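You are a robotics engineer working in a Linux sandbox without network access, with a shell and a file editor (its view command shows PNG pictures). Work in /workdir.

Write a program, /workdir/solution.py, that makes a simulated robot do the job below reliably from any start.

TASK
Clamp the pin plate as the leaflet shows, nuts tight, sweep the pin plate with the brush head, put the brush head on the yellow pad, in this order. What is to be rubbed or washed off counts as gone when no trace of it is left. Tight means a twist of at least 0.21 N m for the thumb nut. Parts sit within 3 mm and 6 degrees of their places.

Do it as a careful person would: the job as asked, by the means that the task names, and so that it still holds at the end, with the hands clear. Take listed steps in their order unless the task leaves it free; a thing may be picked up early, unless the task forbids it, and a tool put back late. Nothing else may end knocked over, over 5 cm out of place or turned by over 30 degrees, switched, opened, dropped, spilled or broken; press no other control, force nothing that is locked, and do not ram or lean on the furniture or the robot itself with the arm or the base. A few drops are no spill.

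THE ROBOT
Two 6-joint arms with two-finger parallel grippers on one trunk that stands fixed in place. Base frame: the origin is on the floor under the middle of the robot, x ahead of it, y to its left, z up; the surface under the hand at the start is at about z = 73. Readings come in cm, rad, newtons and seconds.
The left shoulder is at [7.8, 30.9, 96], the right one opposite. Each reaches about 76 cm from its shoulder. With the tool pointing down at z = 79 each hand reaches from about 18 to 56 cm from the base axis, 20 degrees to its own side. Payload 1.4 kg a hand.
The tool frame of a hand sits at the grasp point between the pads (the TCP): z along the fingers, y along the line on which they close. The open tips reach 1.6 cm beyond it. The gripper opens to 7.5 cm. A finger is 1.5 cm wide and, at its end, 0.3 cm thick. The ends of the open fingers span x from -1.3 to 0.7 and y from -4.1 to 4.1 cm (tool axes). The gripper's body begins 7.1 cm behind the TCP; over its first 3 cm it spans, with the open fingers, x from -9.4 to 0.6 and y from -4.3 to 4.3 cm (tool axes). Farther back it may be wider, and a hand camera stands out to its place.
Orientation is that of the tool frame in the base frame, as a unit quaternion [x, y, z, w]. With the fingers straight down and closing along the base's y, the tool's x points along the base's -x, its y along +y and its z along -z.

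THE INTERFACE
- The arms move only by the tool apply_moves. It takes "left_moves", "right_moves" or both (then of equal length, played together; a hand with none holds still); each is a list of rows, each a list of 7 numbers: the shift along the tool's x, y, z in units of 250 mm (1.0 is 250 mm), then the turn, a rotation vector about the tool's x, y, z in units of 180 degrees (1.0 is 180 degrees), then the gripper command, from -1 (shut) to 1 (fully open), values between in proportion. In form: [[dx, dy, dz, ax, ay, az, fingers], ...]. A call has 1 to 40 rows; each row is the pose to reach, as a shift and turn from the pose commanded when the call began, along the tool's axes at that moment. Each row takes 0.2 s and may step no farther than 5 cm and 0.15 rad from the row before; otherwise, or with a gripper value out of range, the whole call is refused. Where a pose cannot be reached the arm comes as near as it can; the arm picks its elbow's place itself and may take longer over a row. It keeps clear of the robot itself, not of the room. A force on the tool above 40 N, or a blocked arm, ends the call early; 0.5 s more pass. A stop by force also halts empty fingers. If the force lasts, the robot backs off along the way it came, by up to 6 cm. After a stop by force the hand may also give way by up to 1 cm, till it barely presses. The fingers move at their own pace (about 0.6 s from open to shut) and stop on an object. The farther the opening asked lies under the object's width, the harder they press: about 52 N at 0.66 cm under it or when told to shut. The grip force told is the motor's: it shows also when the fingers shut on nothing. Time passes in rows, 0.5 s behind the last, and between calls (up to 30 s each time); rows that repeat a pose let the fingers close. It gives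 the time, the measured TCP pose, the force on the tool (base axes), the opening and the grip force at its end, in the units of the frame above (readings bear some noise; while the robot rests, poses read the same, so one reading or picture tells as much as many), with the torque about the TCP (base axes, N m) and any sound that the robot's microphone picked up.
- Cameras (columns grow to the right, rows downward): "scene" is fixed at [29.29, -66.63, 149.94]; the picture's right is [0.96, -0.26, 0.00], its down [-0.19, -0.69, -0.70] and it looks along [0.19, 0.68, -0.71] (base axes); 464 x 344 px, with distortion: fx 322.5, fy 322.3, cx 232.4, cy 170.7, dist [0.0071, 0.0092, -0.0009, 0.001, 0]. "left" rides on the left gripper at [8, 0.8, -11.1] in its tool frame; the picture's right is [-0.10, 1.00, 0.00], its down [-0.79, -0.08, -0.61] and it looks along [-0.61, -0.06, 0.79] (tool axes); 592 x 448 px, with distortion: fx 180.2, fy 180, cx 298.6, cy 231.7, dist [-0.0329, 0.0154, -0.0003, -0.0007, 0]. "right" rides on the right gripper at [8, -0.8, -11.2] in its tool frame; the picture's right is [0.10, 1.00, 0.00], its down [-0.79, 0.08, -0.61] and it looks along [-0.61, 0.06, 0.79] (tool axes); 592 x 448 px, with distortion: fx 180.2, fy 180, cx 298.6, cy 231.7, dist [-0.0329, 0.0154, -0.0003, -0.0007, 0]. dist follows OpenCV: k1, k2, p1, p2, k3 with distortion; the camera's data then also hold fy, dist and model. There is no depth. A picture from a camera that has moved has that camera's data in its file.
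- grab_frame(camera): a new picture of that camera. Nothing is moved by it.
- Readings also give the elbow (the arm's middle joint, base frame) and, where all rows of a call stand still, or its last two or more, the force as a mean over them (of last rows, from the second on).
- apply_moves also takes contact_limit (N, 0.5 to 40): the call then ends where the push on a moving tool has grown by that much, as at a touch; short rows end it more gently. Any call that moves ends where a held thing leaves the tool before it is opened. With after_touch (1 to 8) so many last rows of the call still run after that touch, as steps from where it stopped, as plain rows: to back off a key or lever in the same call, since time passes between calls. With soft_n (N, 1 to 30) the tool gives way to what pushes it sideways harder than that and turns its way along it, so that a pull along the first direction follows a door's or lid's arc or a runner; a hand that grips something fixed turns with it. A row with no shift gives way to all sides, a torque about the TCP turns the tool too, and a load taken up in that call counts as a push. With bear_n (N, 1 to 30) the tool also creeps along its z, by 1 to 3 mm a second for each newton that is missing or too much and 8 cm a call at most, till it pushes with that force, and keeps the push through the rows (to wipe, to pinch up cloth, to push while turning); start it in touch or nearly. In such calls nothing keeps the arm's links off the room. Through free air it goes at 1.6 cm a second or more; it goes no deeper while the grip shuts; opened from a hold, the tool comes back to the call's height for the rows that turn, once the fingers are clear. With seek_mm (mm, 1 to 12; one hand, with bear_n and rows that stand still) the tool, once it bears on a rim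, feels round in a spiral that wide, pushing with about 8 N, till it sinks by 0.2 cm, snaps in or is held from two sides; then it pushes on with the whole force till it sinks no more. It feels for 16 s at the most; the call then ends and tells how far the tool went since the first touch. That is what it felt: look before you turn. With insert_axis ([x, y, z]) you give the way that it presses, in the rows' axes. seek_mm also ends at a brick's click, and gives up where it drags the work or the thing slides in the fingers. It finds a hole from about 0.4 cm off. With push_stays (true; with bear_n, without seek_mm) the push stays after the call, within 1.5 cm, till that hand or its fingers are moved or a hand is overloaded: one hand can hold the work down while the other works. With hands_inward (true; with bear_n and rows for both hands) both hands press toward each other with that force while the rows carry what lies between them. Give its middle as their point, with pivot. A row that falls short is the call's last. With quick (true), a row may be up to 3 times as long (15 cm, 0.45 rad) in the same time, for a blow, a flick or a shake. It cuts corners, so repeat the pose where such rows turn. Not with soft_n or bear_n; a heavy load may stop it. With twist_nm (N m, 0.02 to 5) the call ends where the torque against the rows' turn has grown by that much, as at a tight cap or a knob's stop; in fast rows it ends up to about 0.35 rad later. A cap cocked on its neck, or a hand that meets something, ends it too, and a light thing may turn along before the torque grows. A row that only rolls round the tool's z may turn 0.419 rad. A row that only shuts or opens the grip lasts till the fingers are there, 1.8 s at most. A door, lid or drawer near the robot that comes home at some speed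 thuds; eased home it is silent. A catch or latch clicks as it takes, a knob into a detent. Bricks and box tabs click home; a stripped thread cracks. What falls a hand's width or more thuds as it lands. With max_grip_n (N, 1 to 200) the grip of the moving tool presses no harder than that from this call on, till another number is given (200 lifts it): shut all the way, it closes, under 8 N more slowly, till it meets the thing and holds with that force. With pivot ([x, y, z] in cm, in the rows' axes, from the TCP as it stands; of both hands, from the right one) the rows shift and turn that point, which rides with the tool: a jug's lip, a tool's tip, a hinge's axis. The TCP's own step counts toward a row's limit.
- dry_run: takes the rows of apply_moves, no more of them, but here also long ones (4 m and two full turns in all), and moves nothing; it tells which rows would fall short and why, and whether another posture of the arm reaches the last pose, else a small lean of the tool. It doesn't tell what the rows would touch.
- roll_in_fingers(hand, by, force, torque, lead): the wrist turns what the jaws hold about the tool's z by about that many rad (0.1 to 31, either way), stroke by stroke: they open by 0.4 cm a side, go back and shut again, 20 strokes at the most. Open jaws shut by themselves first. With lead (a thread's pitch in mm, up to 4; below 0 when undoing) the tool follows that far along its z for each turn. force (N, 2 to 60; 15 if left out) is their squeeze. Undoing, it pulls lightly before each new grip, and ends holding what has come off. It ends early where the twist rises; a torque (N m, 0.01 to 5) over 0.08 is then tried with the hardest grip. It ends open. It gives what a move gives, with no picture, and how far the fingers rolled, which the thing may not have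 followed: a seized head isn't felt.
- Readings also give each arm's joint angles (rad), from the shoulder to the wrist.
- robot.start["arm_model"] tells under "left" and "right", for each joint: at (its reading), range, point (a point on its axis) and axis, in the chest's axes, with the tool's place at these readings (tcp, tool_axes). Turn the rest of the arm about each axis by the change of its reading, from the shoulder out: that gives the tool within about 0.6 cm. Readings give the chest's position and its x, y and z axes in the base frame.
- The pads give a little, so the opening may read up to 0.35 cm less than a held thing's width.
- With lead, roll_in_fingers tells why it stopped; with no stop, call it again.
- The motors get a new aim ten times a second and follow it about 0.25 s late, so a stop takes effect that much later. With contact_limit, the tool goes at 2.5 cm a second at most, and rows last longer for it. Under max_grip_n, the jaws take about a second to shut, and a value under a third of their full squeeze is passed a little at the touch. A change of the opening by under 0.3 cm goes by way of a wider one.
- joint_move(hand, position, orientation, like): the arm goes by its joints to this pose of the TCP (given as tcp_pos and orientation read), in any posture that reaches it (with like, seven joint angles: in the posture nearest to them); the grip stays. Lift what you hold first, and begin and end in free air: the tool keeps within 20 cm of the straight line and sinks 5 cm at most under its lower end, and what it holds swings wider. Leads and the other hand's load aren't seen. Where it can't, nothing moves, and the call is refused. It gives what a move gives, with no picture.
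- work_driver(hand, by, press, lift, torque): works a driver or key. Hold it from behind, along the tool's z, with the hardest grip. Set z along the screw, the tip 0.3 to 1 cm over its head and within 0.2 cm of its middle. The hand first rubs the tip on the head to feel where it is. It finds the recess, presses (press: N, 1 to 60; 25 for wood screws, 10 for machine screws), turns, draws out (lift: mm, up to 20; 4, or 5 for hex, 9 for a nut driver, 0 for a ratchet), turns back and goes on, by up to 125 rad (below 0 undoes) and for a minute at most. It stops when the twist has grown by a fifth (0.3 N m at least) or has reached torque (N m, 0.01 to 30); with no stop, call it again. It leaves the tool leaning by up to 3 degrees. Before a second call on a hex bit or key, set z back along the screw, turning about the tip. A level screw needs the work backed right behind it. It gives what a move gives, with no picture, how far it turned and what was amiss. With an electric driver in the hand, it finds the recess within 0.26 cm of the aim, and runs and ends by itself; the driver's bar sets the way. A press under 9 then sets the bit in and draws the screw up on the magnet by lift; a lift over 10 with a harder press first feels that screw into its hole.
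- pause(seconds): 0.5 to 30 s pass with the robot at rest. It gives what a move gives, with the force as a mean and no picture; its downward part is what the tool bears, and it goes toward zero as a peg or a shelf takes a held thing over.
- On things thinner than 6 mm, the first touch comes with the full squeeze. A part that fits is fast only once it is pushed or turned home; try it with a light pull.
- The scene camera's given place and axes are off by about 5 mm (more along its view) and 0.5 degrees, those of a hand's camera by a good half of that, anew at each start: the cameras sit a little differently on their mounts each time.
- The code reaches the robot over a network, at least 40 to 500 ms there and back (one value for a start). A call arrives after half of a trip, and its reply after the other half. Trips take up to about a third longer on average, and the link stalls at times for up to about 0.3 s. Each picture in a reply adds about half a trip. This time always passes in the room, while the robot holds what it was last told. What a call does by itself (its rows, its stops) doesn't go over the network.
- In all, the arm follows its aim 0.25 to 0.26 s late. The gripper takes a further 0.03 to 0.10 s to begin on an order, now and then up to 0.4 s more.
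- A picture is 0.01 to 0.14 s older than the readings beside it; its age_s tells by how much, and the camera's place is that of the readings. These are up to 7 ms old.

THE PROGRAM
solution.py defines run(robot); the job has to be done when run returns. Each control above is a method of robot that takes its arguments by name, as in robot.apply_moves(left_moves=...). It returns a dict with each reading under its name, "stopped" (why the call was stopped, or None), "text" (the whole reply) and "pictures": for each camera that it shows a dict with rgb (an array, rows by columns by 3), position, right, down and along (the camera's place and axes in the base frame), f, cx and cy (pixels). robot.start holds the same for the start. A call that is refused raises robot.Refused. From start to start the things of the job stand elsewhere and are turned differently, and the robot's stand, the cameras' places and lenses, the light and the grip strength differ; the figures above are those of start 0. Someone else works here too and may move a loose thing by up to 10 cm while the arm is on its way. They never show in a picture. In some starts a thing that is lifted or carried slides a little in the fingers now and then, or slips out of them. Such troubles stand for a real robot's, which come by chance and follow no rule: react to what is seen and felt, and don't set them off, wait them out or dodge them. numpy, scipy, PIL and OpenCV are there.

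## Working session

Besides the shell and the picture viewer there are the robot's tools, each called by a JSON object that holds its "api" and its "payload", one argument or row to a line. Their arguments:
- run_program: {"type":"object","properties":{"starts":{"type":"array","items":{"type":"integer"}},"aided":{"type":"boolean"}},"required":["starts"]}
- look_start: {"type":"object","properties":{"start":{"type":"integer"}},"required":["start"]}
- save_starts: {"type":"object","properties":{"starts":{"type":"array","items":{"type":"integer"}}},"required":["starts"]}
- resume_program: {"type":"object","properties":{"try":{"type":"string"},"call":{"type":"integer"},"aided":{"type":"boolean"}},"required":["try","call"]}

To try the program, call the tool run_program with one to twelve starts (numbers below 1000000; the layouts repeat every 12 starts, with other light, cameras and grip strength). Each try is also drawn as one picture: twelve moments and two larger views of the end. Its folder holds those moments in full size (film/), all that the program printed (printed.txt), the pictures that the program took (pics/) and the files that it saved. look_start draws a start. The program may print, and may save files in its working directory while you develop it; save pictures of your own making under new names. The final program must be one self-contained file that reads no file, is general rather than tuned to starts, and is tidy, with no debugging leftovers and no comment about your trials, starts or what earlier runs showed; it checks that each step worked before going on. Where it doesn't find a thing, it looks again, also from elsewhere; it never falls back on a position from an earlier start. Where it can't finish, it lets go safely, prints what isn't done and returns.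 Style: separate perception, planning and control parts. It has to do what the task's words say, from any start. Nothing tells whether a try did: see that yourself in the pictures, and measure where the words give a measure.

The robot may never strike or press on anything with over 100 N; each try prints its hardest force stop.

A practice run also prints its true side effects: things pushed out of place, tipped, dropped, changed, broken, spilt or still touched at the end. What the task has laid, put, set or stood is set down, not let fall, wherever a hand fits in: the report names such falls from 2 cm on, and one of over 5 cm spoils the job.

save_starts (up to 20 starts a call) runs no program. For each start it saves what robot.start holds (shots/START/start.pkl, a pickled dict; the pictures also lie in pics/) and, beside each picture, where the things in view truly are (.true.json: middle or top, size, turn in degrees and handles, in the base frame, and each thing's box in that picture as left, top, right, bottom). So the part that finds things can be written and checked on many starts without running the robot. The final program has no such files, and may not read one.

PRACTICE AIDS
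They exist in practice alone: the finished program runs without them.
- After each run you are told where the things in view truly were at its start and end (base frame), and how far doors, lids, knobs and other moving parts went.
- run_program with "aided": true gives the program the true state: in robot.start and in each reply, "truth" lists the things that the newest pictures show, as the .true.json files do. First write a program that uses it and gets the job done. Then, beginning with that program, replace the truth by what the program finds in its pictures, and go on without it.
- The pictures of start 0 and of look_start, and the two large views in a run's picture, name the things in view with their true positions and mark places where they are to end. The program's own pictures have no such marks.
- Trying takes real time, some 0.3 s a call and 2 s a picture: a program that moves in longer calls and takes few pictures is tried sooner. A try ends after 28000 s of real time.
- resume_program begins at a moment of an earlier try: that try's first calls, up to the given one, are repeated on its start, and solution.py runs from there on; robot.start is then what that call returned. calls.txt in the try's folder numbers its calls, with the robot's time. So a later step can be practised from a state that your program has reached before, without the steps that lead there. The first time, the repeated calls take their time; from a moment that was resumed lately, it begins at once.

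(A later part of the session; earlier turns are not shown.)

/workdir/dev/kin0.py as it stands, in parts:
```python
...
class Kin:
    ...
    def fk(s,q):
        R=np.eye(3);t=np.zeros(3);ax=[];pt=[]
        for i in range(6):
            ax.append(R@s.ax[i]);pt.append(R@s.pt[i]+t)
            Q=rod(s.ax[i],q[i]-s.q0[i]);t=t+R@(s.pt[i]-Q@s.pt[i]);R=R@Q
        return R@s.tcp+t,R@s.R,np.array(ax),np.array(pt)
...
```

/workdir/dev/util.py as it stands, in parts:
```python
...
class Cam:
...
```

View /workdir/pics/a.png

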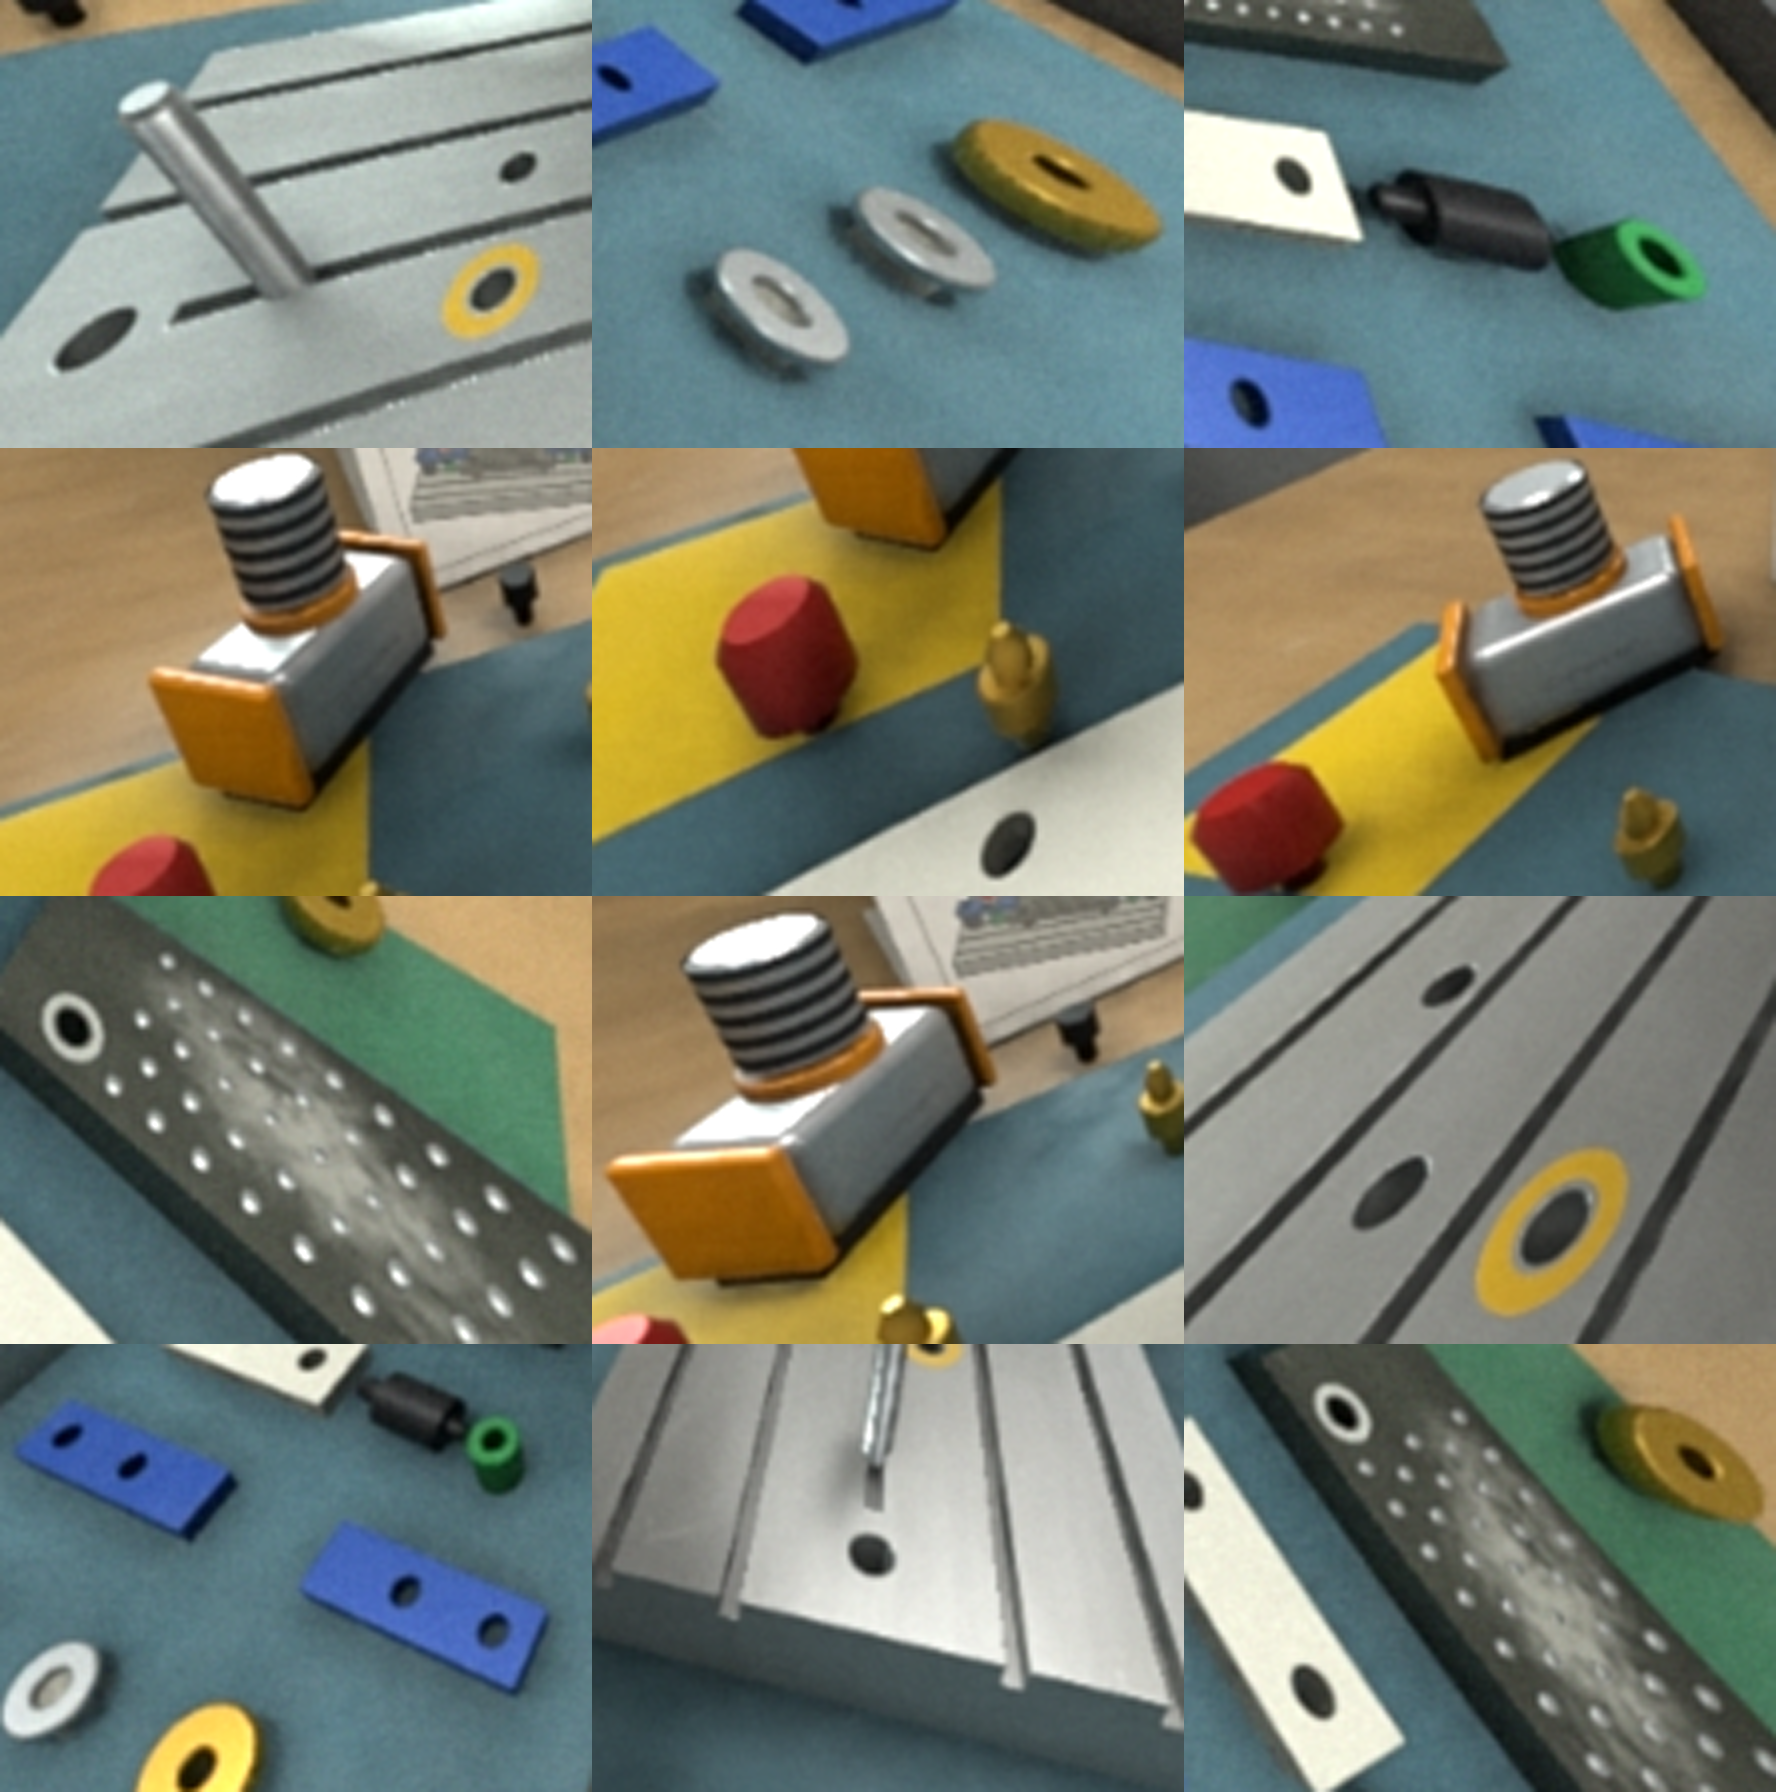

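```bash
cd /workdir/dev; cat > ba.py <<'EOF'
from util import *
from scipy.spatial.transform import Rotation as Rot
import sys,time
np.set_printoptions(precision=3,suppress=True,linewidth=170)
def rv(v): return cv2.Rodrigues(np.asarray(v,float))[0]
def project(c,P,p=None,R=None):
    q=(P-(c.p if p is None else p))@(c.R if R is None else R)
    z=np.maximum(q[...,2],1e-3);x=q[...,0]/z;y=q[...,1]/z;r2=np.minimum(x*x+y*y,20);k=c.d;f=1+k[0]*r2+k[1]*r2*r2
    return np.stack([(x*f+2*k[2]*x*y+k[3]*(r2+2*x*x))*c.K[0,0]+c.K[0,2],(y*f+k[2]*(r2+2*y*y)+2*k[3]*x*y)*c.K[1,1]+c.K[1,2]],-1)
COL=dict(teal=(62,98,108),wood=(160,128,88),steel=(140,143,142),side=(70,78,78),white=(200,202,190),yellow=(200,170,30),green=(48,100,68),dark=(50,50,50),ring=(190,160,70),label=(185,185,180),floor=(100,98,105))
LC={k:np.log(np.array(v)+8.) for k,v in COL.items()}
M=dict(fx=47.1,fy=2.,fa=8.,fb=15.3,fz=76.3,hx=1.5,hy=5.8,sx=4.,sy=2.8,ey=13.5,rh=.42,re=.55,rr=.95,
  mx0=28.5,mx1=60.5,my0=-40.,my1=44.,mz=73.8,mz0=73.6,mz1=73.6,
  px0=52.3,px1=60.,py0=31.5,py1=41.5,lx0=28.9,lx1=30.4,ly0=-3.5,ly1=7.5,gx=66.2,gy0=-30.,gy1=10.,gz=73.1,
  ax0=40.3,ax1=48.9,ay0=23.8,ay1=38.4,az=74.9,ahx=3.05,ahy=6.,ar=.45,bx0=47.2,bx1=50.4,by0=-25.4,by1=-17.2,bz=74.9,br=.55,bh=2.5,
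  wx=37.4,g1=3.,g2=6.,gw=.17,tx=24.3)
def model(m,cam):
    P=[];T=[];D=[];tag=[]
    def line(a,b,cin,cout,n,t):
        a=np.array(a,float);b=np.array(b,float);s=(np.arange(n)+.5)/n
        P.append(a+s[:,None]*(b-a));T.append(np.tile((b-a)/np.linalg.norm(b-a),(n,1)));D.append(np.tile(LC[cin]-LC[cout],(n,1)));tag.extend([t]*n)
    def rect(x0,x1,y0,y1,z,cin,cout,nx,ny,t,zs=None):
        c=[(x0,y0),(x1,y0),(x1,y1),(x0,y1)];face=[cam[1]<y0,cam[0]>x1,cam[1]>y1,cam[0]<x0]
        for i in range(4):
            zz=z if zs is None else zs[i]
            line((*c[i],zz),(*c[(i+1)%4],zz),cin,'side' if face[i] and t in('fix','rack') else cout,ny if i%2 else nx,t)
    def circ(x,y,z,r,cin,cout,n,t):
        a=np.arange(n)*2*np.pi/n
        P.append(np.c_[x+r*np.cos(a),y+r*np.sin(a),np.full(n,z)]);T.append(np.c_[-np.sin(a),np.cos(a),0*a]);D.append(np.tile(LC[cin]-LC[cout],(n,1)));tag.extend([t]*n)
    fx,fy,fz=m['fx'],m['fy'],m['fz']
    rect(fx-m['fa'],fx+m['fa'],fy-m['fb'],fy+m['fb'],fz,'steel','teal',16,30,'fix')
    for s in(-1,1):
        circ(fx-s*m['hx'],fy+s*m['hy'],fz,m['rr'],'ring','steel',12,'ring')
        circ(fx+s*m['hx'],fy+s*m['hy'],fz,m['rh'],'dark','steel',8,'hole')
        circ(fx+m['sx'],fy+s*m['sy'],fz,m['rh'],'dark','steel',8,'hole')
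        circ(fx,fy+s*m['ey'],fz,m['re'],'dark','steel',8,'hole')
        for g in('g1','g2'):
            for e in(-1,1):
                line((fx+s*m[g]+e*m['gw'],fy-e*14,fz),(fx+s*m[g]+e*m['gw'],fy+e*14,fz),'dark','steel',14,'groove')
    rect(m['mx0'],m['mx1'],m['my0'],m['my1'],m['mz'],'teal','wood',24,60,'mat',zs=[m['mz1'],m['mz'],m['mz1'],m['mz0']])
    rect(m['px0'],m['px1'],m['py0'],m['py1'],73.8,'yellow','teal',7,9,'pad')
    rect(m['lx0'],m['lx1'],m['ly0'],m['ly1'],73.8,'label','teal',2,10,'label')
    z=m['gz'];line((62,m['gy0'],z),(m['gx'],m['gy0'],z),'green','wood',4,'green');line((m['gx'],m['gy0'],z),(m['gx'],m['gy1'],z),'green','wood',25,'green');line((m['gx'],m['gy1'],z),(62,m['gy1'],z),'green','wood',4,'green')
    rect(m['ax0'],m['ax1'],m['ay0'],m['ay1'],m['az'],'white','teal',8,14,'rack')
    rect(m['bx0'],m['bx1'],m['by0'],m['by1'],m['bz'],'white','teal',4,8,'rack')
    for i in(-1,1):
        for j in(-1,0,1): circ((m['ax0']+m['ax1'])/2+i*m['ahx'],(m['ay0']+m['ay1'])/2+j*m['ahy'],m['az'],m['ar'],'dark','white',8,'rhole')
        circ((m['bx0']+m['bx1'])/2,(m['by0']+m['by1'])/2+i*m['bh'],m['bz'],m['br'],'dark','white',8,'rhole')
    LC['washer']=np.log(np.array([150,150,150.]));LC['brass']=np.log(np.array([180,140,50.]));LC['plate']=np.log(np.array([65,65,60.]))
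    circ(37.4,-19,75.1,m.get('wr',1.15),'washer','teal',12,'washer');circ(37.4,-24.5,75.1,m.get('wr',1.15),'washer','teal',12,'washer')
    line((m['tx'],40,73),(m['tx'],-40,73),'wood','floor',30,'table')
    return np.vstack(P),np.vstack(T),np.vstack(D),np.array(tag)
def hidden(cam,P,lo,hi):
    d=cam-P;t0=(np.array(lo)-P)/d;t1=(np.array(hi)-P)/d
    a=np.minimum(t0,t1).max(1);b=np.maximum(t0,t1).min(1);return (a<b)&(b>0)&(a<1)
def handmask(c,hand,op):
    m=np.zeros((448,592),'u1');cp=np.array([8,.8,-11.1]) if hand=='left' else np.array([8,-.8,-11.2])
    sg=1 if hand=='left' else -1
    R=np.array([[-.1*sg,1,0],[-.79,-.08*sg,-.61],[-.61,-.06*sg,.79]]).T
    def hull(pts): cv2.fillConvexPoly(m,cv2.convexHull(project(c,np.array(pts,float),cp,R).astype('i4')),1)
    for s in(-1,1): hull([(x,s*(op/2+y),z) for x,y,z in[(.9,-.2,2),(-1.5,-.2,2),(.9,.6,2),(-1.5,.6,2),(.9,-.2,-7),(.9,3,-7),(-9.5,-.2,-7),(-9.5,3,-7)]])
    hull([(x,y,z) for x in(-9.5,.8) for y in(-6,6) for z in(-7,-12)]);m[370:]=1
    return cv2.dilate(m,np.ones((7,7)))
def measure(c,m,rad):
    P,T,D,tag=model(m,c.p)
    uv=project(c,P);t=project(c,P+.01*T)-uv;sc=np.linalg.norm(t,axis=1)/.01;t/=np.linalg.norm(t,axis=1,keepdims=True)+1e-12
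    n=np.c_[t[:,1],-t[:,0]]  # points inward
    ok=((P-c.p)@c.R[:,2]>2)&(uv>3).all(1)&(uv<[588,444]).all(1)
    ok&=~hidden(c.p,P+[0,0,.05],(m['fx']-m['fa'],m['fy']-m['fb'],73),(m['fx']+m['fa'],m['fy']+m['fb'],m['fz']))
    ii=np.clip(uv,0,[591,447]).astype(int);ok&=c.mask[ii[:,1],ii[:,0]]==0
    s=np.arange(-rad-1,rad+1.01,.5)
    g=uv[:,None,None]+s[None,:,None,None]*n[:,None,None]+np.array([-1,0,1.])[None,None,:,None]*t[:,None,None]
    g=g.reshape(len(P),-1,2).astype('f4')
    pr=cv2.remap(c.L,g[...,0],g[...,1],cv2.INTER_CUBIC,borderMode=cv2.BORDER_REPLICATE).reshape(len(P),len(s),3,3).mean(2)
    W=D-.7*D.mean(1,keepdims=True);W/=(W*D).sum(1,keepdims=True)
    f=(pr*W[:,None]).sum(2);d=f[:,2:]-f[:,:-2];s=s[1:-1]
    k=np.argmax(d[:,1:-1]*np.exp(-.5*(s[1:-1]/rad)**2),1)+1;r=np.arange(len(P))
    a,b,e=d[r,k-1],d[r,k],d[r,k+1]
    off=s[k]+.25*np.clip((a-e)/np.minimum(a-2*b+e,-1e-6),-1,1)
    ok&=(b>.08)&(b>=a)&(b>=e)
    return dict(i=np.flatnonzero(ok),uv=(uv+off[:,None]*n)[ok],n=n[ok],P=P[ok],tag=tag[ok],b=b[ok])
def posejac(c,P,n):
    u0=project(c,P);J=[]
    for k in range(6):
        e=np.zeros(6);e[k]=1e-4
        J.append(((project(c,P,c.p+e[:3],rv(e[3:])@c.R)-u0)*n).sum(1)/1e-4)
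    return u0,np.array(J).T
def track(c,m,rads):
    for rad in rads:
        o=measure(c,m,rad)
        use=np.ones(len(o['i']),bool) if rad<4 else np.isin(o['tag'],['fix','mat','pad','green','rack','label','table','ring'])
        for it in range(5):
            u,J=posejac(c,o['P'],o['n']);r=((o['uv']-u)*o['n']).sum(1)
            w=use/(1+(r/(rad*.6/(1+it*.5)))**2)**2
            pri=np.diag([1/.7**2]*3+[1/.1**2]*3)*(rad/3)**2
            e=np.r_[c.p0-c.p,cv2.Rodrigues(c.R0@c.R.T)[0][:,0]]
            x=np.linalg.solve(J.T@(J*w[:,None])+pri,J.T@(w*r)+pri@e);c.p=c.p+x[:3];c.R=rv(x[3:])@c.R
    return (np.abs(r)<1).sum(),len(r)
def draw(c,m,s=2):
    im=cv2.resize(c.rgb[...,::-1],None,fx=s,fy=s,interpolation=cv2.INTER_CUBIC)
    o=measure(c,m,2)
    P=model(m,c.p)[0];ok=(P-c.p)@c.R[:,2]>1
    for u in project(c,P[ok]): cv2.circle(im,tuple(np.clip((u+.5)*s-.5,-99,9999).round().astype(int).tolist()),1,(255,0,255),-1)
    return im[:348*s][::-1,::-1]
def load(run):
    st,log=pickle.load(open(run+'/log.pkl','rb'));C=[]
    for h,p,R,r,pic in log:
        c=Cam(pic);c.h=h;c.r=r;c.p0=c.p.copy();c.R0=c.R.copy();c.L=np.log(cv2.GaussianBlur(c.rgb.astype('f4'),(0,0),.6)+8);c.mask=handmask(c,h,r[h+'_opening']);C.append(c)
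    return st,C
def bundle(C,m,keys,rad):
    H=np.eye(len(keys))*1;g=np.zeros(len(keys));keep=[];allr=[];tags=[]
    for c in C:
        o=measure(c,m,rad);u,J=posejac(c,o['P'],o['n']);r=((o['uv']-u)*o['n']).sum(1)
        w=1/(1+(r/(rad*.4))**2)**2*np.where(o['tag']=='washer',5,1);allr.append(r);tags.append(o['tag'])
        Jp=np.array([((project(c,o['P']+1e-3*e)-u)*o['n']).sum(1)/1e-3 for e in np.eye(3)]).T
        P0=model(m,c.p)[0][o['i']]
        K=np.array([((model({**m,k:m[k]+1e-3},c.p)[0][o['i']]-P0)*Jp).sum(1)/1e-3 for k in keys]).T
        pri=np.diag([1/.7**2]*3+[1/.1**2]*3)*.1;e=np.r_[c.p0-c.p,cv2.Rodrigues(c.R0@c.R.T)[0][:,0]]
        A=J.T@(J*w[:,None])+pri;B=J.T@(K*w[:,None]);a=J.T@(w*r)+pri@e;Ai=np.linalg.inv(A)
        H+=K.T@(K*w[:,None])-B.T@Ai@B;g+=K.T@(w*r)-B.T@Ai@a;keep.append((Ai,B,a))
    x=np.linalg.solve(H,g)
    for k,v in zip(keys,x): m[k]+=v
    for c,(Ai,B,a) in zip(C,keep):
        y=Ai@(a-B@x);c.p=c.p+y[:3];c.R=rv(y[3:])@c.R
    r=np.concatenate(allr);t=np.concatenate(tags)
    print({str(k):round(float(np.median(np.abs(r[t==k]))),2) for k in set(t)})
if __name__=='__main__':
    st,C=load('../runs/006_start10');m=dict(M)
    for i,c in enumerate(C):
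        n=track(c,m,[20,14,9,6,4,3])
        print(i,n,c.p-c.p0,np.degrees(cv2.Rodrigues(c.R0.T@c.R)[0][:,0]))
    ims=[draw(C[i],m,1) for i in range(0,60,5)]
    cv2.imwrite('../pics/a.png',np.vstack([np.hstack(ims[i:i+3]) for i in range(0,12,3)]))
    pickle.dump([(c.p,c.R) for c in C],open('poses.pkl','wb'))
EOF
time python3 ba.py
```

```text
0 (np.int64(215), 245) [0.22  0.346 0.241] [ 1.725 -0.157  0.327]
1 (np.int64(254), 298) [-0.444  0.625 -0.876] [-1.267 -0.837 -0.513]
2 (np.int64(301), 362) [-0.777  0.243 -1.034] [-1.376 -0.995 -0.317]
3 (np.int64(234), 254) [-0.388  0.121 -0.311] [ 1.101 -0.536 -0.142]
4 (np.int64(285), 343) [-0.584  0.498 -0.611] [-0.058 -0.986 -0.522]
5 (np.int64(302), 378) [-0.735  0.165 -1.034] [-1.487 -0.52  -0.046]
6 (np.int64(206), 239) [-0.578  0.298 -0.695] [-0.68  -1.01  -0.512]
7 (np.int64(281), 377) [-0.785  0.244 -0.901] [-1.55  -0.711 -0.283]
8 (np.int64(268), 299) [-0.113 -0.145 -0.322] [ 1.219 -0.384  1.119]
9 (np.int64(173), 263) [-0.334  0.021  0.033] [ 1.363 -0.59   0.042]
10 (np.int64(290), 315) [-0.229 -0.2   -0.347] [ 1.385 -0.415  0.827]
11 (np.int64(298), 396) [-0.657  0.114 -0.573] [-0.365 -1.147 -0.371]
12 (np.int64(324), 381) [-0.949  0.062 -0.956] [-0.604 -1.255 -0.472]
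13 (np.int64(228), 300) [-0.302  0.321 -0.46 ] [-0.316 -1.254 -0.477]
14 (np.int64(207), 243) [-0.705  0.472 -0.351] [ 0.952 -1.506 -0.68 ]
15 (np.int64(352), 380) [-0.436  0.101 -0.45 ] [ 0.955 -0.695  0.099]
16 (np.int64(322), 401) [-0.89   0.411 -0.607] [-0.804 -1.099 -0.642]
17 (np.int64(292), 408) [-0.816  0.12  -0.977] [-1.056 -0.778 -0.649]
18 (np.int64(135), 167) [-0.541  0.265 -0.627] [-1.036 -1.044 -0.449]
19 (np.int64(285), 310) [-0.497  0.063 -0.627] [ 0.464 -0.709  0.058]
20 (np.int64(99), 121) [-0.16   0.536 -0.825] [-1.447 -0.842 -0.732]
21 (np.int64(241), 269) [-0.32  -0.121 -0.193] [ 1.33  -0.439  0.386]
22 (np.int64(354), 404) [-0.284  0.046 -0.605] [ 0.795 -0.619  0.305]
23 (np.int64(296), 328) [-0.133 -0.279 -0.317] [ 1.165 -0.045  1.122]
24 (np.int64(224), 263) [-0.148  0.29  -0.115] [ 1.295 -0.509 -0.326]
25 (np.int64(189), 247) [-0.775  0.066 -0.185] [ 0.62  -1.049 -0.611]
26 (np.int64(281), 379) [-0.765  0.31  -0.636] [-1.212 -0.796 -0.498]
27 (np.int64(286), 363) [-0.766 -0.08  -0.998] [-0.564 -1.492 -0.799]
28 (np.int64(56), 59) [-0.446  0.597 -0.297] [-1.501 -0.466  0.112]
29 (np.int64(250), 303) [-0.033 -0.011 -0.408] [ 1.463 -0.025  0.755]
30 (np.int64(241), 295) [ 0.114  0.776 -1.053] [ 0.441  0.551 -4.023]
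31 (np.int64(240), 297) [-0.105  0.429 -0.155] [ 1.778  0.877 -1.926]
32 (np.int64(283), 378) [-0.338  0.179 -0.645] [ 0.812  1.053 -1.448]
33 (np.int64(333), 398) [ 0.06   0.182 -0.222] [ 1.045  1.722 -0.974]
34 (np.int64(298), 372) [-0.172  0.09  -0.299] [ 0.692  0.274 -2.997]
35 (np.int64(195), 264) [ 0.605  0.375 -0.293] [ 1.596 -0.701 -3.672]
36 (np.int64(326), 367) [ 0.091 -0.059 -0.287] [ 0.774  1.315 -1.3  ]
37 (np.int64(323), 410) [ 0.025  0.165 -0.806] [ 0.338  2.054 -0.034]
38 (np.int64(89), 109) [-0.193  0.209 -0.619] [ 0.703  1.151 -0.233]
39 (np.int64(191), 238) [ 0.227  0.277 -0.065] [ 1.6    0.408 -2.125]
40 (np.int64(178), 222) [ 0.308  0.023 -0.206] [ 1.342  2.11  -0.43 ]
41 (np.int64(290), 332) [ 0.141  0.692 -0.363] [ 1.95   0.628 -3.187]
42 (np.int64(260), 387) [-0.353  0.333 -0.26 ] [ 1.367  0.716 -1.986]
43 (np.int64(77), 123) [0.005 0.658 0.89 ] [ 3.034  0.241 -1.451]
44 (np.int64(91), 115) [-0.033 -0.114 -0.244] [ 0.835  1.348 -1.286]
45 (np.int64(206), 290) [0.388 0.243 0.112] [ 2.012 -0.009 -2.365]
46 (np.int64(258), 334) [-0.171  0.45  -0.323] [ 1.36   1.209 -1.466]
47 (np.int64(342), 420) [ 0.056  0.452 -0.731] [ 0.711  1.748 -0.029]
48 (np.int64(228), 264) [ 0.359  0.568 -0.349] [ 1.353 -0.175 -3.665]
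49 (np.int64(165), 202) [ 0.101  0.439 -0.207] [ 0.747 -0.23  -2.285]
50 (np.int64(76), 79) [-0.106  0.076 -0.079] [ 1.356  0.636 -1.693]
51 (np.int64(115), 139) [-0.195  0.078 -0.268] [ 0.969  0.883 -0.12 ]
52 (np.int64(151), 214) [0.151 0.465 0.108] [ 2.112  0.587 -2.568]
53 (np.int64(248), 301) [-0.1    0.716 -0.522] [ 1.411  0.733 -2.35 ]
54 (np.int64(257), 304) [ 0.11   0.048 -0.485] [0.937 1.773 0.121]
55 (np.int64(199), 244) [ 0.147  0.593 -0.409] [ 0.72   0.065 -2.702]
56 (np.int64(203), 230) [ 0.415  0.459 -0.379] [ 2.335 -0.087 -2.926]
57 (np.int64(342), 385) [ 0.01   0.154 -0.327] [ 1.195  1.635 -1.181]
58 (np.int64(249), 303) [ 0.493  0.444 -0.249] [ 1.679 -0.418 -3.136]
59 (np.int64(275), 338) [ 0.579  0.486 -0.369] [ 2.829  0.242 -2.934]/workdir/dev/ba.py:54: RuntimeWarning: divide by zero encountered in divide
  d=cam-P;t0=(np.array(lo)-P)/d;t1=(np.array(hi)-P)/d

real	0m4.433s
user	0m4.403s
sys	0m0.398s
```

View /workdir/pics/a.png

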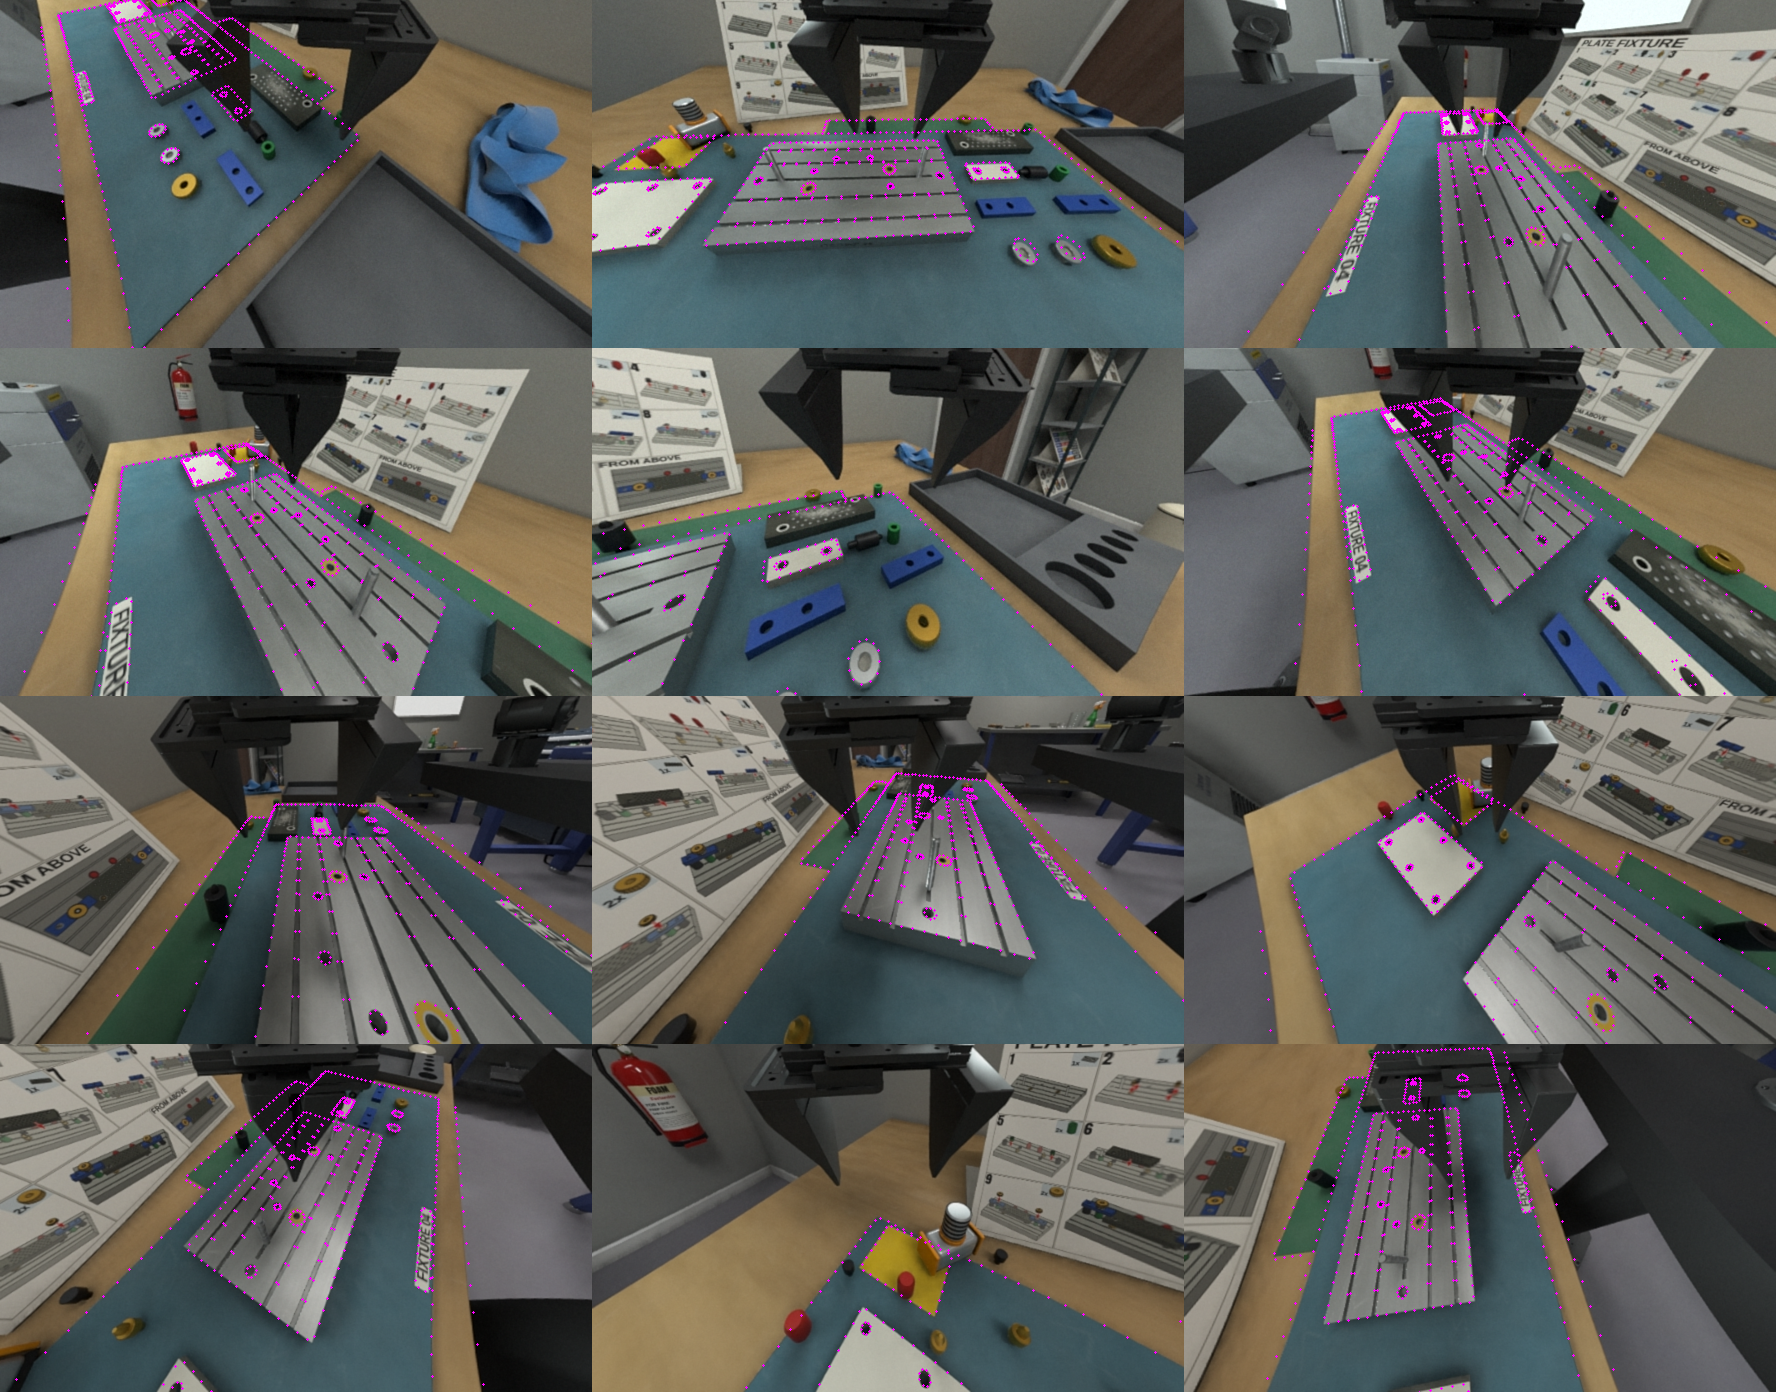

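```bash
cd /workdir/dev; sed -i "s/rect(m\['px0'\],m\['px1'\],m\['py0'\],m\['py1'\]/rect(56.3-m['pa'],56.3+m['pa'],36.5-m['pb'],36.5+m['pb']/; s/px0=52.3,px1=60.,py0=31.5,py1=41.5/pa=3.85,pb=5.,wr=1.15,ayc=0/; s/tx=24.3/tx=24.6/; s/d=cam-P;t0/d=cam-P+1e-9;t0/" ba.py; cat > ba2.py <<'EOF'
from ba import *
st,C=load('../runs/006_start10');m=dict(M)
for c in C: track(c,m,[20,14,9,6,4,3])
keys=[k for k in m if k not in('wx','ayc')]
for rad in(4,4,3,3,3,2,2,2,2,2,2,2):
    bundle(C,m,keys,rad)
    if rad==3:
        for c in C: track(c,m,[9,6,4,3])
print({k:round(float(v),3) for k,v in m.items()})
pickle.dump((m,[(c.p,c.R) for c in C]),open('poses.pkl','wb'))
print([track(c,m,[2]) for c in C][0])
EOF
time python3 ba2.py | tail -4
```

```text
{'label': 0.19, 'ring': 0.2, 'rack': 0.14, 'table': 0.21, 'mat': 0.1, 'pad': 0.23, 'green': 0.11, 'hole': 0.18, 'rhole': 0.18, 'washer': 0.24, 'groove': 0.15, 'fix': 0.09}
{'label': 0.19, 'ring': 0.2, 'rack': 0.14, 'table': 0.22, 'mat': 0.1, 'pad': 0.24, 'green': 0.11, 'hole': 0.18, 'rhole': 0.18, 'washer': 0.24, 'groove': 0.15, 'fix': 0.09}
{'fx': 47.302, 'fy': 1.95, 'fa': 8.03, 'fb': 15.23, 'fz': 76.814, 'hx': 1.5, 'hy': 5.799, 'sx': 3.899, 'sy': 2.794, 'ey': 13.388, 'rh': 0.326, 're': 0.449, 'rr': 0.929, 'mx0': 28.806, 'mx1': 60.726, 'my0': -40.067, 'my1': 43.984, 'mz': 73.7, 'mz0': 73.617, 'mz1': 73.646, 'pa': 3.856, 'pb': 5.104, 'wr': 1.141, 'ayc': 0.0, 'lx0': 29.261, 'lx1': 30.76, 'ly0': -3.613, 'ly1': 7.518, 'gx': 66.757, 'gy0': -30.533, 'gy1': 9.379, 'gz': 72.972, 'ax0': 40.493, 'ax1': 49.136, 'ay0': 23.631, 'ay1': 38.309, 'az': 75.087, 'ahx': 3.001, 'ahy': 6.013, 'ar': 0.378, 'bx0': 47.368, 'bx1': 50.607, 'by0': -25.662, 'by1': -17.434, 'bz': 75.113, 'br': 0.457, 'bh': 2.501, 'wx': 37.4, 'g1': 2.997, 'g2': 5.993, 'gw': 0.196, 'tx':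 24.926}
(np.int64(248), 253)
real	0m57.603s
user	1m41.043s
sys	0m0.330s
```

```bash
cd /workdir/dev; export OMP_NUM_THREADS=1 OPENBLAS_NUM_THREADS=1; cat > kerr.py <<'EOF'
from ba import *
from kin0 import Kin,J
np.set_printoptions(precision=2,suppress=True,linewidth=190)
st,C=load('../runs/006_start10');m,poses=pickle.load(open('poses.pkl','rb'))
for h in('right','left'):
    k=Kin(st,h);qp=k.q0
    print(h)
    for c,(p,R) in zip(C,poses):
        if c.h!=h: continue
        q=np.array(c.r[h+'_joint angles'])[J];tp,tR,ax,pt=k.fk(q)
        tp=np.array(c.r[h+'_tcp_pos']);tR=Rot.from_quat(c.r[h+'_orientation']).as_matrix()
        Jm=np.r_[np.cross(ax,c.p0-pt).T,ax.T]
        e=np.r_[p-c.p0,cv2.Rodrigues(R@c.R0.T)[0][:,0]]
        dq=np.linalg.solve(Jm,e)
        c.p,c.R=p,R;n=len(measure(c,m,2)['i'])
        print(n,q,np.sign(q-qp).astype(int),np.degrees(dq),(c.p0-tp)@tR,np.degrees(cv2.Rodrigues(tR.T@c.R0)[0][:,0]));qp=q
EOF
python3 kerr.py
```

```text
right
253 [-0.1   0.78  1.18  1.17  1.56 -0.86] [-1  1 -1 -1 -1 -1] [ 0.25 -0.95  1.79 -1.09  0.97  0.83] [  8.    -0.87 -11.1 ] [-30.59 -27.91  81.05]
323 [0.64 0.76 1.15 1.01 1.9  0.99] [ 1 -1 -1 -1  1  1] [ 0.7  -0.43  1.35 -1.12  1.42  0.82] [  7.93  -0.83 -11.1 ] [-30.72 -27.86  81.13]
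397 [0.46 1.05 0.51 1.45 1.63 0.4 ] [-1  1 -1  1 -1 -1] [ 0.71 -2.4   5.15 -3.03  1.55  1.05] [  7.95  -0.85 -11.12] [-30.6  -27.87  81.15]
277 [ 0.85  1.03  0.72  1.41  1.58 -0.47] [ 1 -1  1 -1 -1 -1] [ 0.68 -0.99  2.77 -1.76  1.8   1.01] [  8.04  -0.86 -11.11] [-30.45 -27.93  81.19]
343 [-0.21  0.59  1.29  1.07  1.48 -0.46] [-1 -1  1 -1 -1  1] [ 0.47 -0.99  1.72 -0.91  1.11  0.93] [  7.96  -0.86 -11.12] [-30.59 -27.86  81.24]
398 [0.67 0.66 1.17 1.11 1.77 0.79] [ 1  1 -1  1  1  1] [ 0.76 -0.39  1.26 -0.97  1.43  0.93] [  7.97  -0.83 -11.11] [-30.67 -27.87  81.19]
264 [-0.07  0.17  2.    0.57  1.56 -0.02] [-1 -1  1 -1 -1 -1] [ 0.6  -0.8   1.18 -0.58  1.28  1.12] [  7.96  -0.83 -11.08] [-30.56 -27.95  81.19]
426 [0.66 0.3  1.8  0.69 1.84 0.64] [ 1  1 -1  1  1  1] [ 0.69 -0.2   0.89 -0.83  1.36  0.78] [  7.98  -0.88 -11.11] [-30.62 -27.8   81.15]
313 [ 0.73  0.61  1.32  0.85  1.22 -0.75] [ 1  1 -1  1 -1 -1] [ 0.44 -0.4   1.37 -0.79  1.77  0.71] [  8.09  -0.83 -11.16] [-30.36 -27.96  81.08]
330 [ 0.51  0.65  1.46  0.62  1.35 -0.45] [-1  1  1 -1  1  1] [ 0.52 -0.49  1.43 -0.98  1.5   0.67] [  8.06  -0.88 -11.15] [-30.51 -27.92  81.08]
313 [ 0.58  0.46  1.63  0.59  1.21 -0.62] [ 1 -1  1 -1 -1 -1] [ 0.47 -0.25  1.08 -0.65  1.67  0.61] [  8.04  -0.85 -11.13] [-30.5  -27.83  81.12]
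421 [0.63 0.52 1.63 0.63 1.66 0.24] [ 1  1 -1  1  1  1] [ 0.43 -0.25  0.95 -0.68  1.4   0.79] [  7.97  -0.88 -11.09] [-30.6  -27.87  81.1 ]
411 [ 0.34  0.65  1.24  0.82  1.45 -0.26] [-1  1 -1  1 -1 -1] [ 0.54 -0.62  1.38 -0.78  1.51  0.9 ] [  7.98  -0.9  -11.1 ] [-30.57 -27.78  81.12]
350 [0.39 0.81 1.13 1.23 1.55 0.48] [ 1  1 -1  1  1  1] [ 0.55 -0.77  1.75 -1.48  1.5   1.1 ] [  7.96  -0.87 -11.11] [-30.71 -27.77  81.15]
285 [ 0.76  0.84  0.96  1.48  1.62 -0.35] [ 1  1 -1  1  1 -1] [ 0.74 -0.58  1.81 -1.49  1.58  1.28] [  8.03  -0.88 -11.12] [-30.55 -27.97  81.25]
401 [ 0.63  0.58  1.42  0.69  1.49 -0.18] [-1 -1  1 -1 -1  1] [ 0.7  -0.33  1.27 -0.82  1.66  0.72] [  8.07  -0.86 -11.08] [-30.57 -27.94  81.09]
425 [0.62 0.55 1.51 0.86 1.66 0.38] [-1 -1  1  1  1  1] [ 0.8  -0.26  0.98 -0.74  1.38  0.93] [  7.94  -0.87 -11.12] [-30.59 -27.83  81.18]
415 [0.6  0.22 2.08 0.28 1.71 0.23] [-1 -1  1 -1  1 -1] [ 0.75 -0.07  0.85 -0.79  1.32  0.72] [  7.98  -0.83 -11.1 ] [-30.5  -27.94  81.15]
174 [0.08 0.9  0.86 1.29 1.61 0.37] [-1  1 -1  1 -1  1] [ 0.45 -1.36  2.75 -1.77  1.31  1.03] [  7.91  -0.84 -11.14] [-30.6  -27.79  81.11]
330 [0.77 0.72 1.26 0.57 1.58 0.02] [ 1 -1  1 -1 -1 -1] [ 0.68 -0.05  0.9  -0.62  1.59  0.68] [  8.01  -0.85 -11.14] [-30.49 -27.91  81.1 ]
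139 [0.14 0.16 2.06 0.49 1.89 0.61] [-1 -1  1 -1  1  1] [ 0.67 -0.4   1.01 -0.91  1.19  0.95] [  7.97  -0.82 -11.09] [-30.58 -27.94  81.21]
278 [ 0.85  0.58  1.28  1.07  1.4  -0.71] [ 1  1 -1  1 -1 -1] [ 0.53 -0.57  1.71 -1.03  1.81  0.78] [  8.08  -0.85 -11.13] [-30.52 -27.9   81.08]
419 [ 0.39  0.54  1.45  0.68  1.45 -0.22] [-1 -1  1 -1  1  1] [ 0.55 -0.62  1.43 -0.9   1.43  0.8 ] [  7.99  -0.86 -11.12] [-30.53 -27.85  81.2 ]
341 [ 0.62  0.49  1.59  0.75  1.08 -0.98] [ 1 -1  1  1 -1 -1] [ 0.51 -0.37  1.12 -0.64  1.81  0.67] [  8.12  -0.86 -11.15] [-30.37 -27.9   81.13]
294 [ 0.61  0.66  1.4   1.11  1.57 -0.19] [-1  1 -1  1  1  1] [ 0.78 -0.39  1.16 -0.95  1.48  1.05] [  8.    -0.87 -11.12] [-30.48 -27.88  81.14]
282 [ 0.58  0.57  1.53  0.79  1.49 -0.3 ] [-1 -1  1 -1 -1 -1] [ 0.71 -0.45  1.39 -0.97  1.59  0.83] [  8.    -0.89 -11.12] [-30.51 -27.85  81.22]
418 [0.48 0.36 1.7  1.01 1.61 0.66] [-1 -1  1  1  1  1] [ 0.94 -0.45  1.16 -1.04  1.44  1.13] [  7.9   -0.83 -11.1 ] [-30.68 -27.74  81.2 ]
390 [0.81 0.33 1.92 0.39 1.62 0.08] [ 1 -1  1 -1  1 -1] [ 0.37  0.03  0.88 -0.76  1.54  0.69] [  8.07  -0.84 -11.1 ] [-30.48 -27.92  81.12]
53 [0.   0.27 1.93 0.62 2.01 0.91] [-1 -1  1  1  1  1] [ 0.27 -0.65  1.15 -1.    0.74  0.67] [  7.98  -0.74 -11.05] [-30.65 -27.85  81.18]
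304 [ 0.44  0.93  0.74  1.25  1.33 -0.86] [ 1  1 -1  1 -1 -1] [ 0.4  -1.07  2.58 -1.52  1.52  0.76] [  8.06  -0.84 -11.14] [-30.48 -27.93  81.14]
left
296 [ 0.49  1.08  0.69  1.02  1.1  -0.9 ] [ 1  1 -1 -1 -1 -1] [-0.8   3.88 -6.86  5.17 -0.02  1.13] [  7.94   0.66 -11.06] [-28.39 -31.45  91.89]
341 [ 0.55  0.55  1.46  0.89  1.53 -0.16] [ 1 -1  1 -1  1  1] [-1.13  1.5  -1.52  1.84 -0.29  0.84] [  8.     0.62 -11.12] [-28.49 -31.45  91.94]
372 [ 0.16  0.4   1.82  0.37  1.45 -0.2 ] [-1 -1  1 -1 -1 -1] [-0.79  1.59 -1.9   2.14 -0.47  1.31] [  8.12   0.63 -11.15] [-28.54 -31.49  91.92]
423 [0.53 0.56 1.52 1.08 1.56 0.56] [ 1  1 -1  1  1  1] [-1.03  1.28 -1.35  1.57  0.05  0.84] [  8.13   0.66 -11.13] [-28.49 -31.45  91.9 ]
389 [-0.11  0.21  1.9   0.73  1.25 -0.79] [-1 -1  1 -1 -1 -1] [-0.41  1.58 -1.55  1.54 -0.39  1.7 ] [  8.     0.62 -11.15] [-28.54 -31.4   91.85]
306 [ 0.27  0.72  1.31  0.85  1.2  -0.94] [ 1  1 -1  1 -1 -1] [-0.5   2.02 -3.07  2.86 -0.06  1.41] [  7.97   0.61 -11.1 ] [-28.56 -31.37  91.94]
385 [0.14 0.85 1.01 1.35 1.54 0.31] [-1  1 -1  1  1  1] [-0.51  1.85 -2.92  2.23 -0.28  1.3 ] [  8.12   0.67 -11.08] [-28.51 -31.56  91.83]
432 [0.69 0.78 1.09 1.07 1.85 0.97] [ 1 -1  1 -1  1  1] [-0.93  1.15 -1.12  1.58 -0.18  0.81] [  8.18   0.69 -11.16] [-28.5  -31.51  91.82]
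103 [0.45 0.89 0.85 0.94 1.94 0.64] [-1  1 -1 -1  1 -1] [-0.92  2.2  -3.02  2.45 -0.52  0.91] [  8.14   0.69 -11.19] [-28.5  -31.55  91.67]
250 [ 0.61  0.83  1.09  1.38  1.65 -0.43] [ 1 -1  1  1 -1 -1] [-1.1   1.85 -2.5   1.99  0.05  1.08] [  7.92   0.65 -11.15] [-28.45 -31.38  91.95]
232 [0.12 0.67 1.31 1.12 1.64 0.95] [-1 -1  1 -1 -1  1] [-0.4   1.44 -1.83  1.95 -0.26  1.41] [  8.19   0.81 -11.12] [-28.43 -31.65  91.81]
352 [ 0.58  0.43  1.72  0.49  1.32 -0.43] [ 1 -1  1 -1 -1 -1] [-1.22  1.38 -1.32  1.93 -0.38  0.77] [  7.99   0.6  -11.11] [-28.5  -31.36  91.84]
412 [ 0.27  0.2   2.06  0.33  1.37 -0.31] [-1 -1  1 -1  1  1] [-0.92  1.65 -1.57  1.84 -0.6   1.02] [  8.07   0.63 -11.13] [-28.52 -31.55  91.87]
108 [ 0.66  0.46  1.79  0.41  1.2  -0.59] [ 1  1 -1  1 -1 -1] [-0.4  -0.28 -1.51  4.62  2.22 -1.12] [  7.94   0.66 -11.1 ] [-28.44 -31.41  91.93]
126 [-0.09  1.03  0.74  1.25  1.61  0.36] [-1  1 -1  1  1  1] [-0.4   3.23 -5.78  4.24 -0.45  1.64] [  8.17   0.72 -11.13] [-28.58 -31.49  91.84]
304 [ 0.53  0.87  0.97  1.23  1.54 -0.47] [ 1 -1  1 -1 -1 -1] [-0.79  2.15 -3.17  2.71 -0.04  1.1 ] [  7.99   0.62 -11.1 ] [-28.55 -31.46  91.88]
364 [0.55 0.37 1.82 0.71 1.59 0.1 ] [ 1 -1  1 -1  1  1] [-1.3   1.41 -1.22  1.58 -0.33  0.78] [  8.09   0.63 -11.16] [-28.55 -31.47  91.97]
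415 [0.72 0.34 1.78 0.72 1.95 0.89] [ 1 -1 -1  1  1  1] [-1.45  0.83 -0.31  0.82 -0.48  0.37] [  8.14   0.72 -11.21] [-28.45 -31.58  91.86]
280 [ 0.68  0.57  1.34  0.93  1.3  -0.71] [-1  1 -1  1 -1 -1] [-0.85  1.58 -1.72  2.19 -0.14  0.8 ] [  7.95   0.63 -11.05] [-28.57 -31.34  91.99]
228 [ 0.48  0.67  1.3   1.24  1.66 -0.91] [-1  1 -1  1  1 -1] [-0.9   1.82 -2.43  1.95 -0.2   1.2 ] [  7.89   0.63 -11.14] [-28.53 -31.3   91.79]
84 [-0.15  0.71  1.14  0.95  1.72  0.42] [-1  1 -1 -1  1  1] [-0.11  2.69 -4.27  3.69 -0.26  1.9 ] [  8.17   0.75 -11.16] [-28.52 -31.43  91.8 ]
137 [0.37 0.86 0.94 0.98 1.97 0.81] [ 1  1 -1  1  1  1] [-0.68  2.05 -2.99  2.55 -0.51  0.99] [  8.14   0.69 -11.21] [-28.52 -31.42  91.75]
290 [ 0.54  0.63  1.47  0.65  1.39 -0.43] [ 1 -1  1 -1 -1 -1] [-1.05  1.5  -1.81  2.22 -0.21  0.92] [  7.98   0.63 -11.12] [-28.5  -31.34  91.89]
309 [ 0.6   0.13  2.13  0.39  1.41 -0.29] [ 1 -1  1 -1  1  1] [-1.44  1.61 -1.26  1.68 -0.53  0.64] [  8.01   0.6  -11.13] [-28.44 -31.38  91.91]
306 [0.41 0.18 1.93 0.73 1.98 0.93] [-1  1 -1  1  1  1] [-0.99  1.01 -0.66  0.89 -0.48  0.74] [  8.17   0.74 -11.2 ] [-28.51 -31.47  91.79]
248 [ 0.76  0.68  1.24  1.28  1.66 -0.86] [ 1  1 -1  1 -1 -1] [-1.27  1.55 -1.76  1.64 -0.1   0.78] [  7.9    0.67 -11.13] [-28.47 -31.35  91.86]
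280 [ 0.71  0.83  1.03  0.95  1.44 -0.36] [-1  1 -1 -1 -1  1] [-0.77  2.07 -2.75  2.78 -0.07  0.82] [  7.99   0.63 -11.12] [-28.57 -31.36  91.91]
429 [0.34 0.59 1.4  1.07 1.61 0.45] [-1 -1  1  1  1  1] [-0.85  1.33 -1.47  1.65 -0.22  1.12] [  8.15   0.68 -11.14] [-28.5  -31.48  91.8 ]
313 [ 0.39  0.76  1.02  1.26  1.5  -0.71] [ 1  1 -1  1 -1 -1] [-0.93  2.2  -3.21  2.64 -0.22  1.18] [  7.98   0.61 -11.13] [-28.58 -31.36  91.95]
357 [ 0.47  0.72  1.17  0.92  1.51 -0.18] [ 1 -1  1 -1  1  1] [-0.93  1.79 -2.3   2.4  -0.25  1.04] [  8.02   0.63 -11.13] [-28.54 -31.42  91.83]
```

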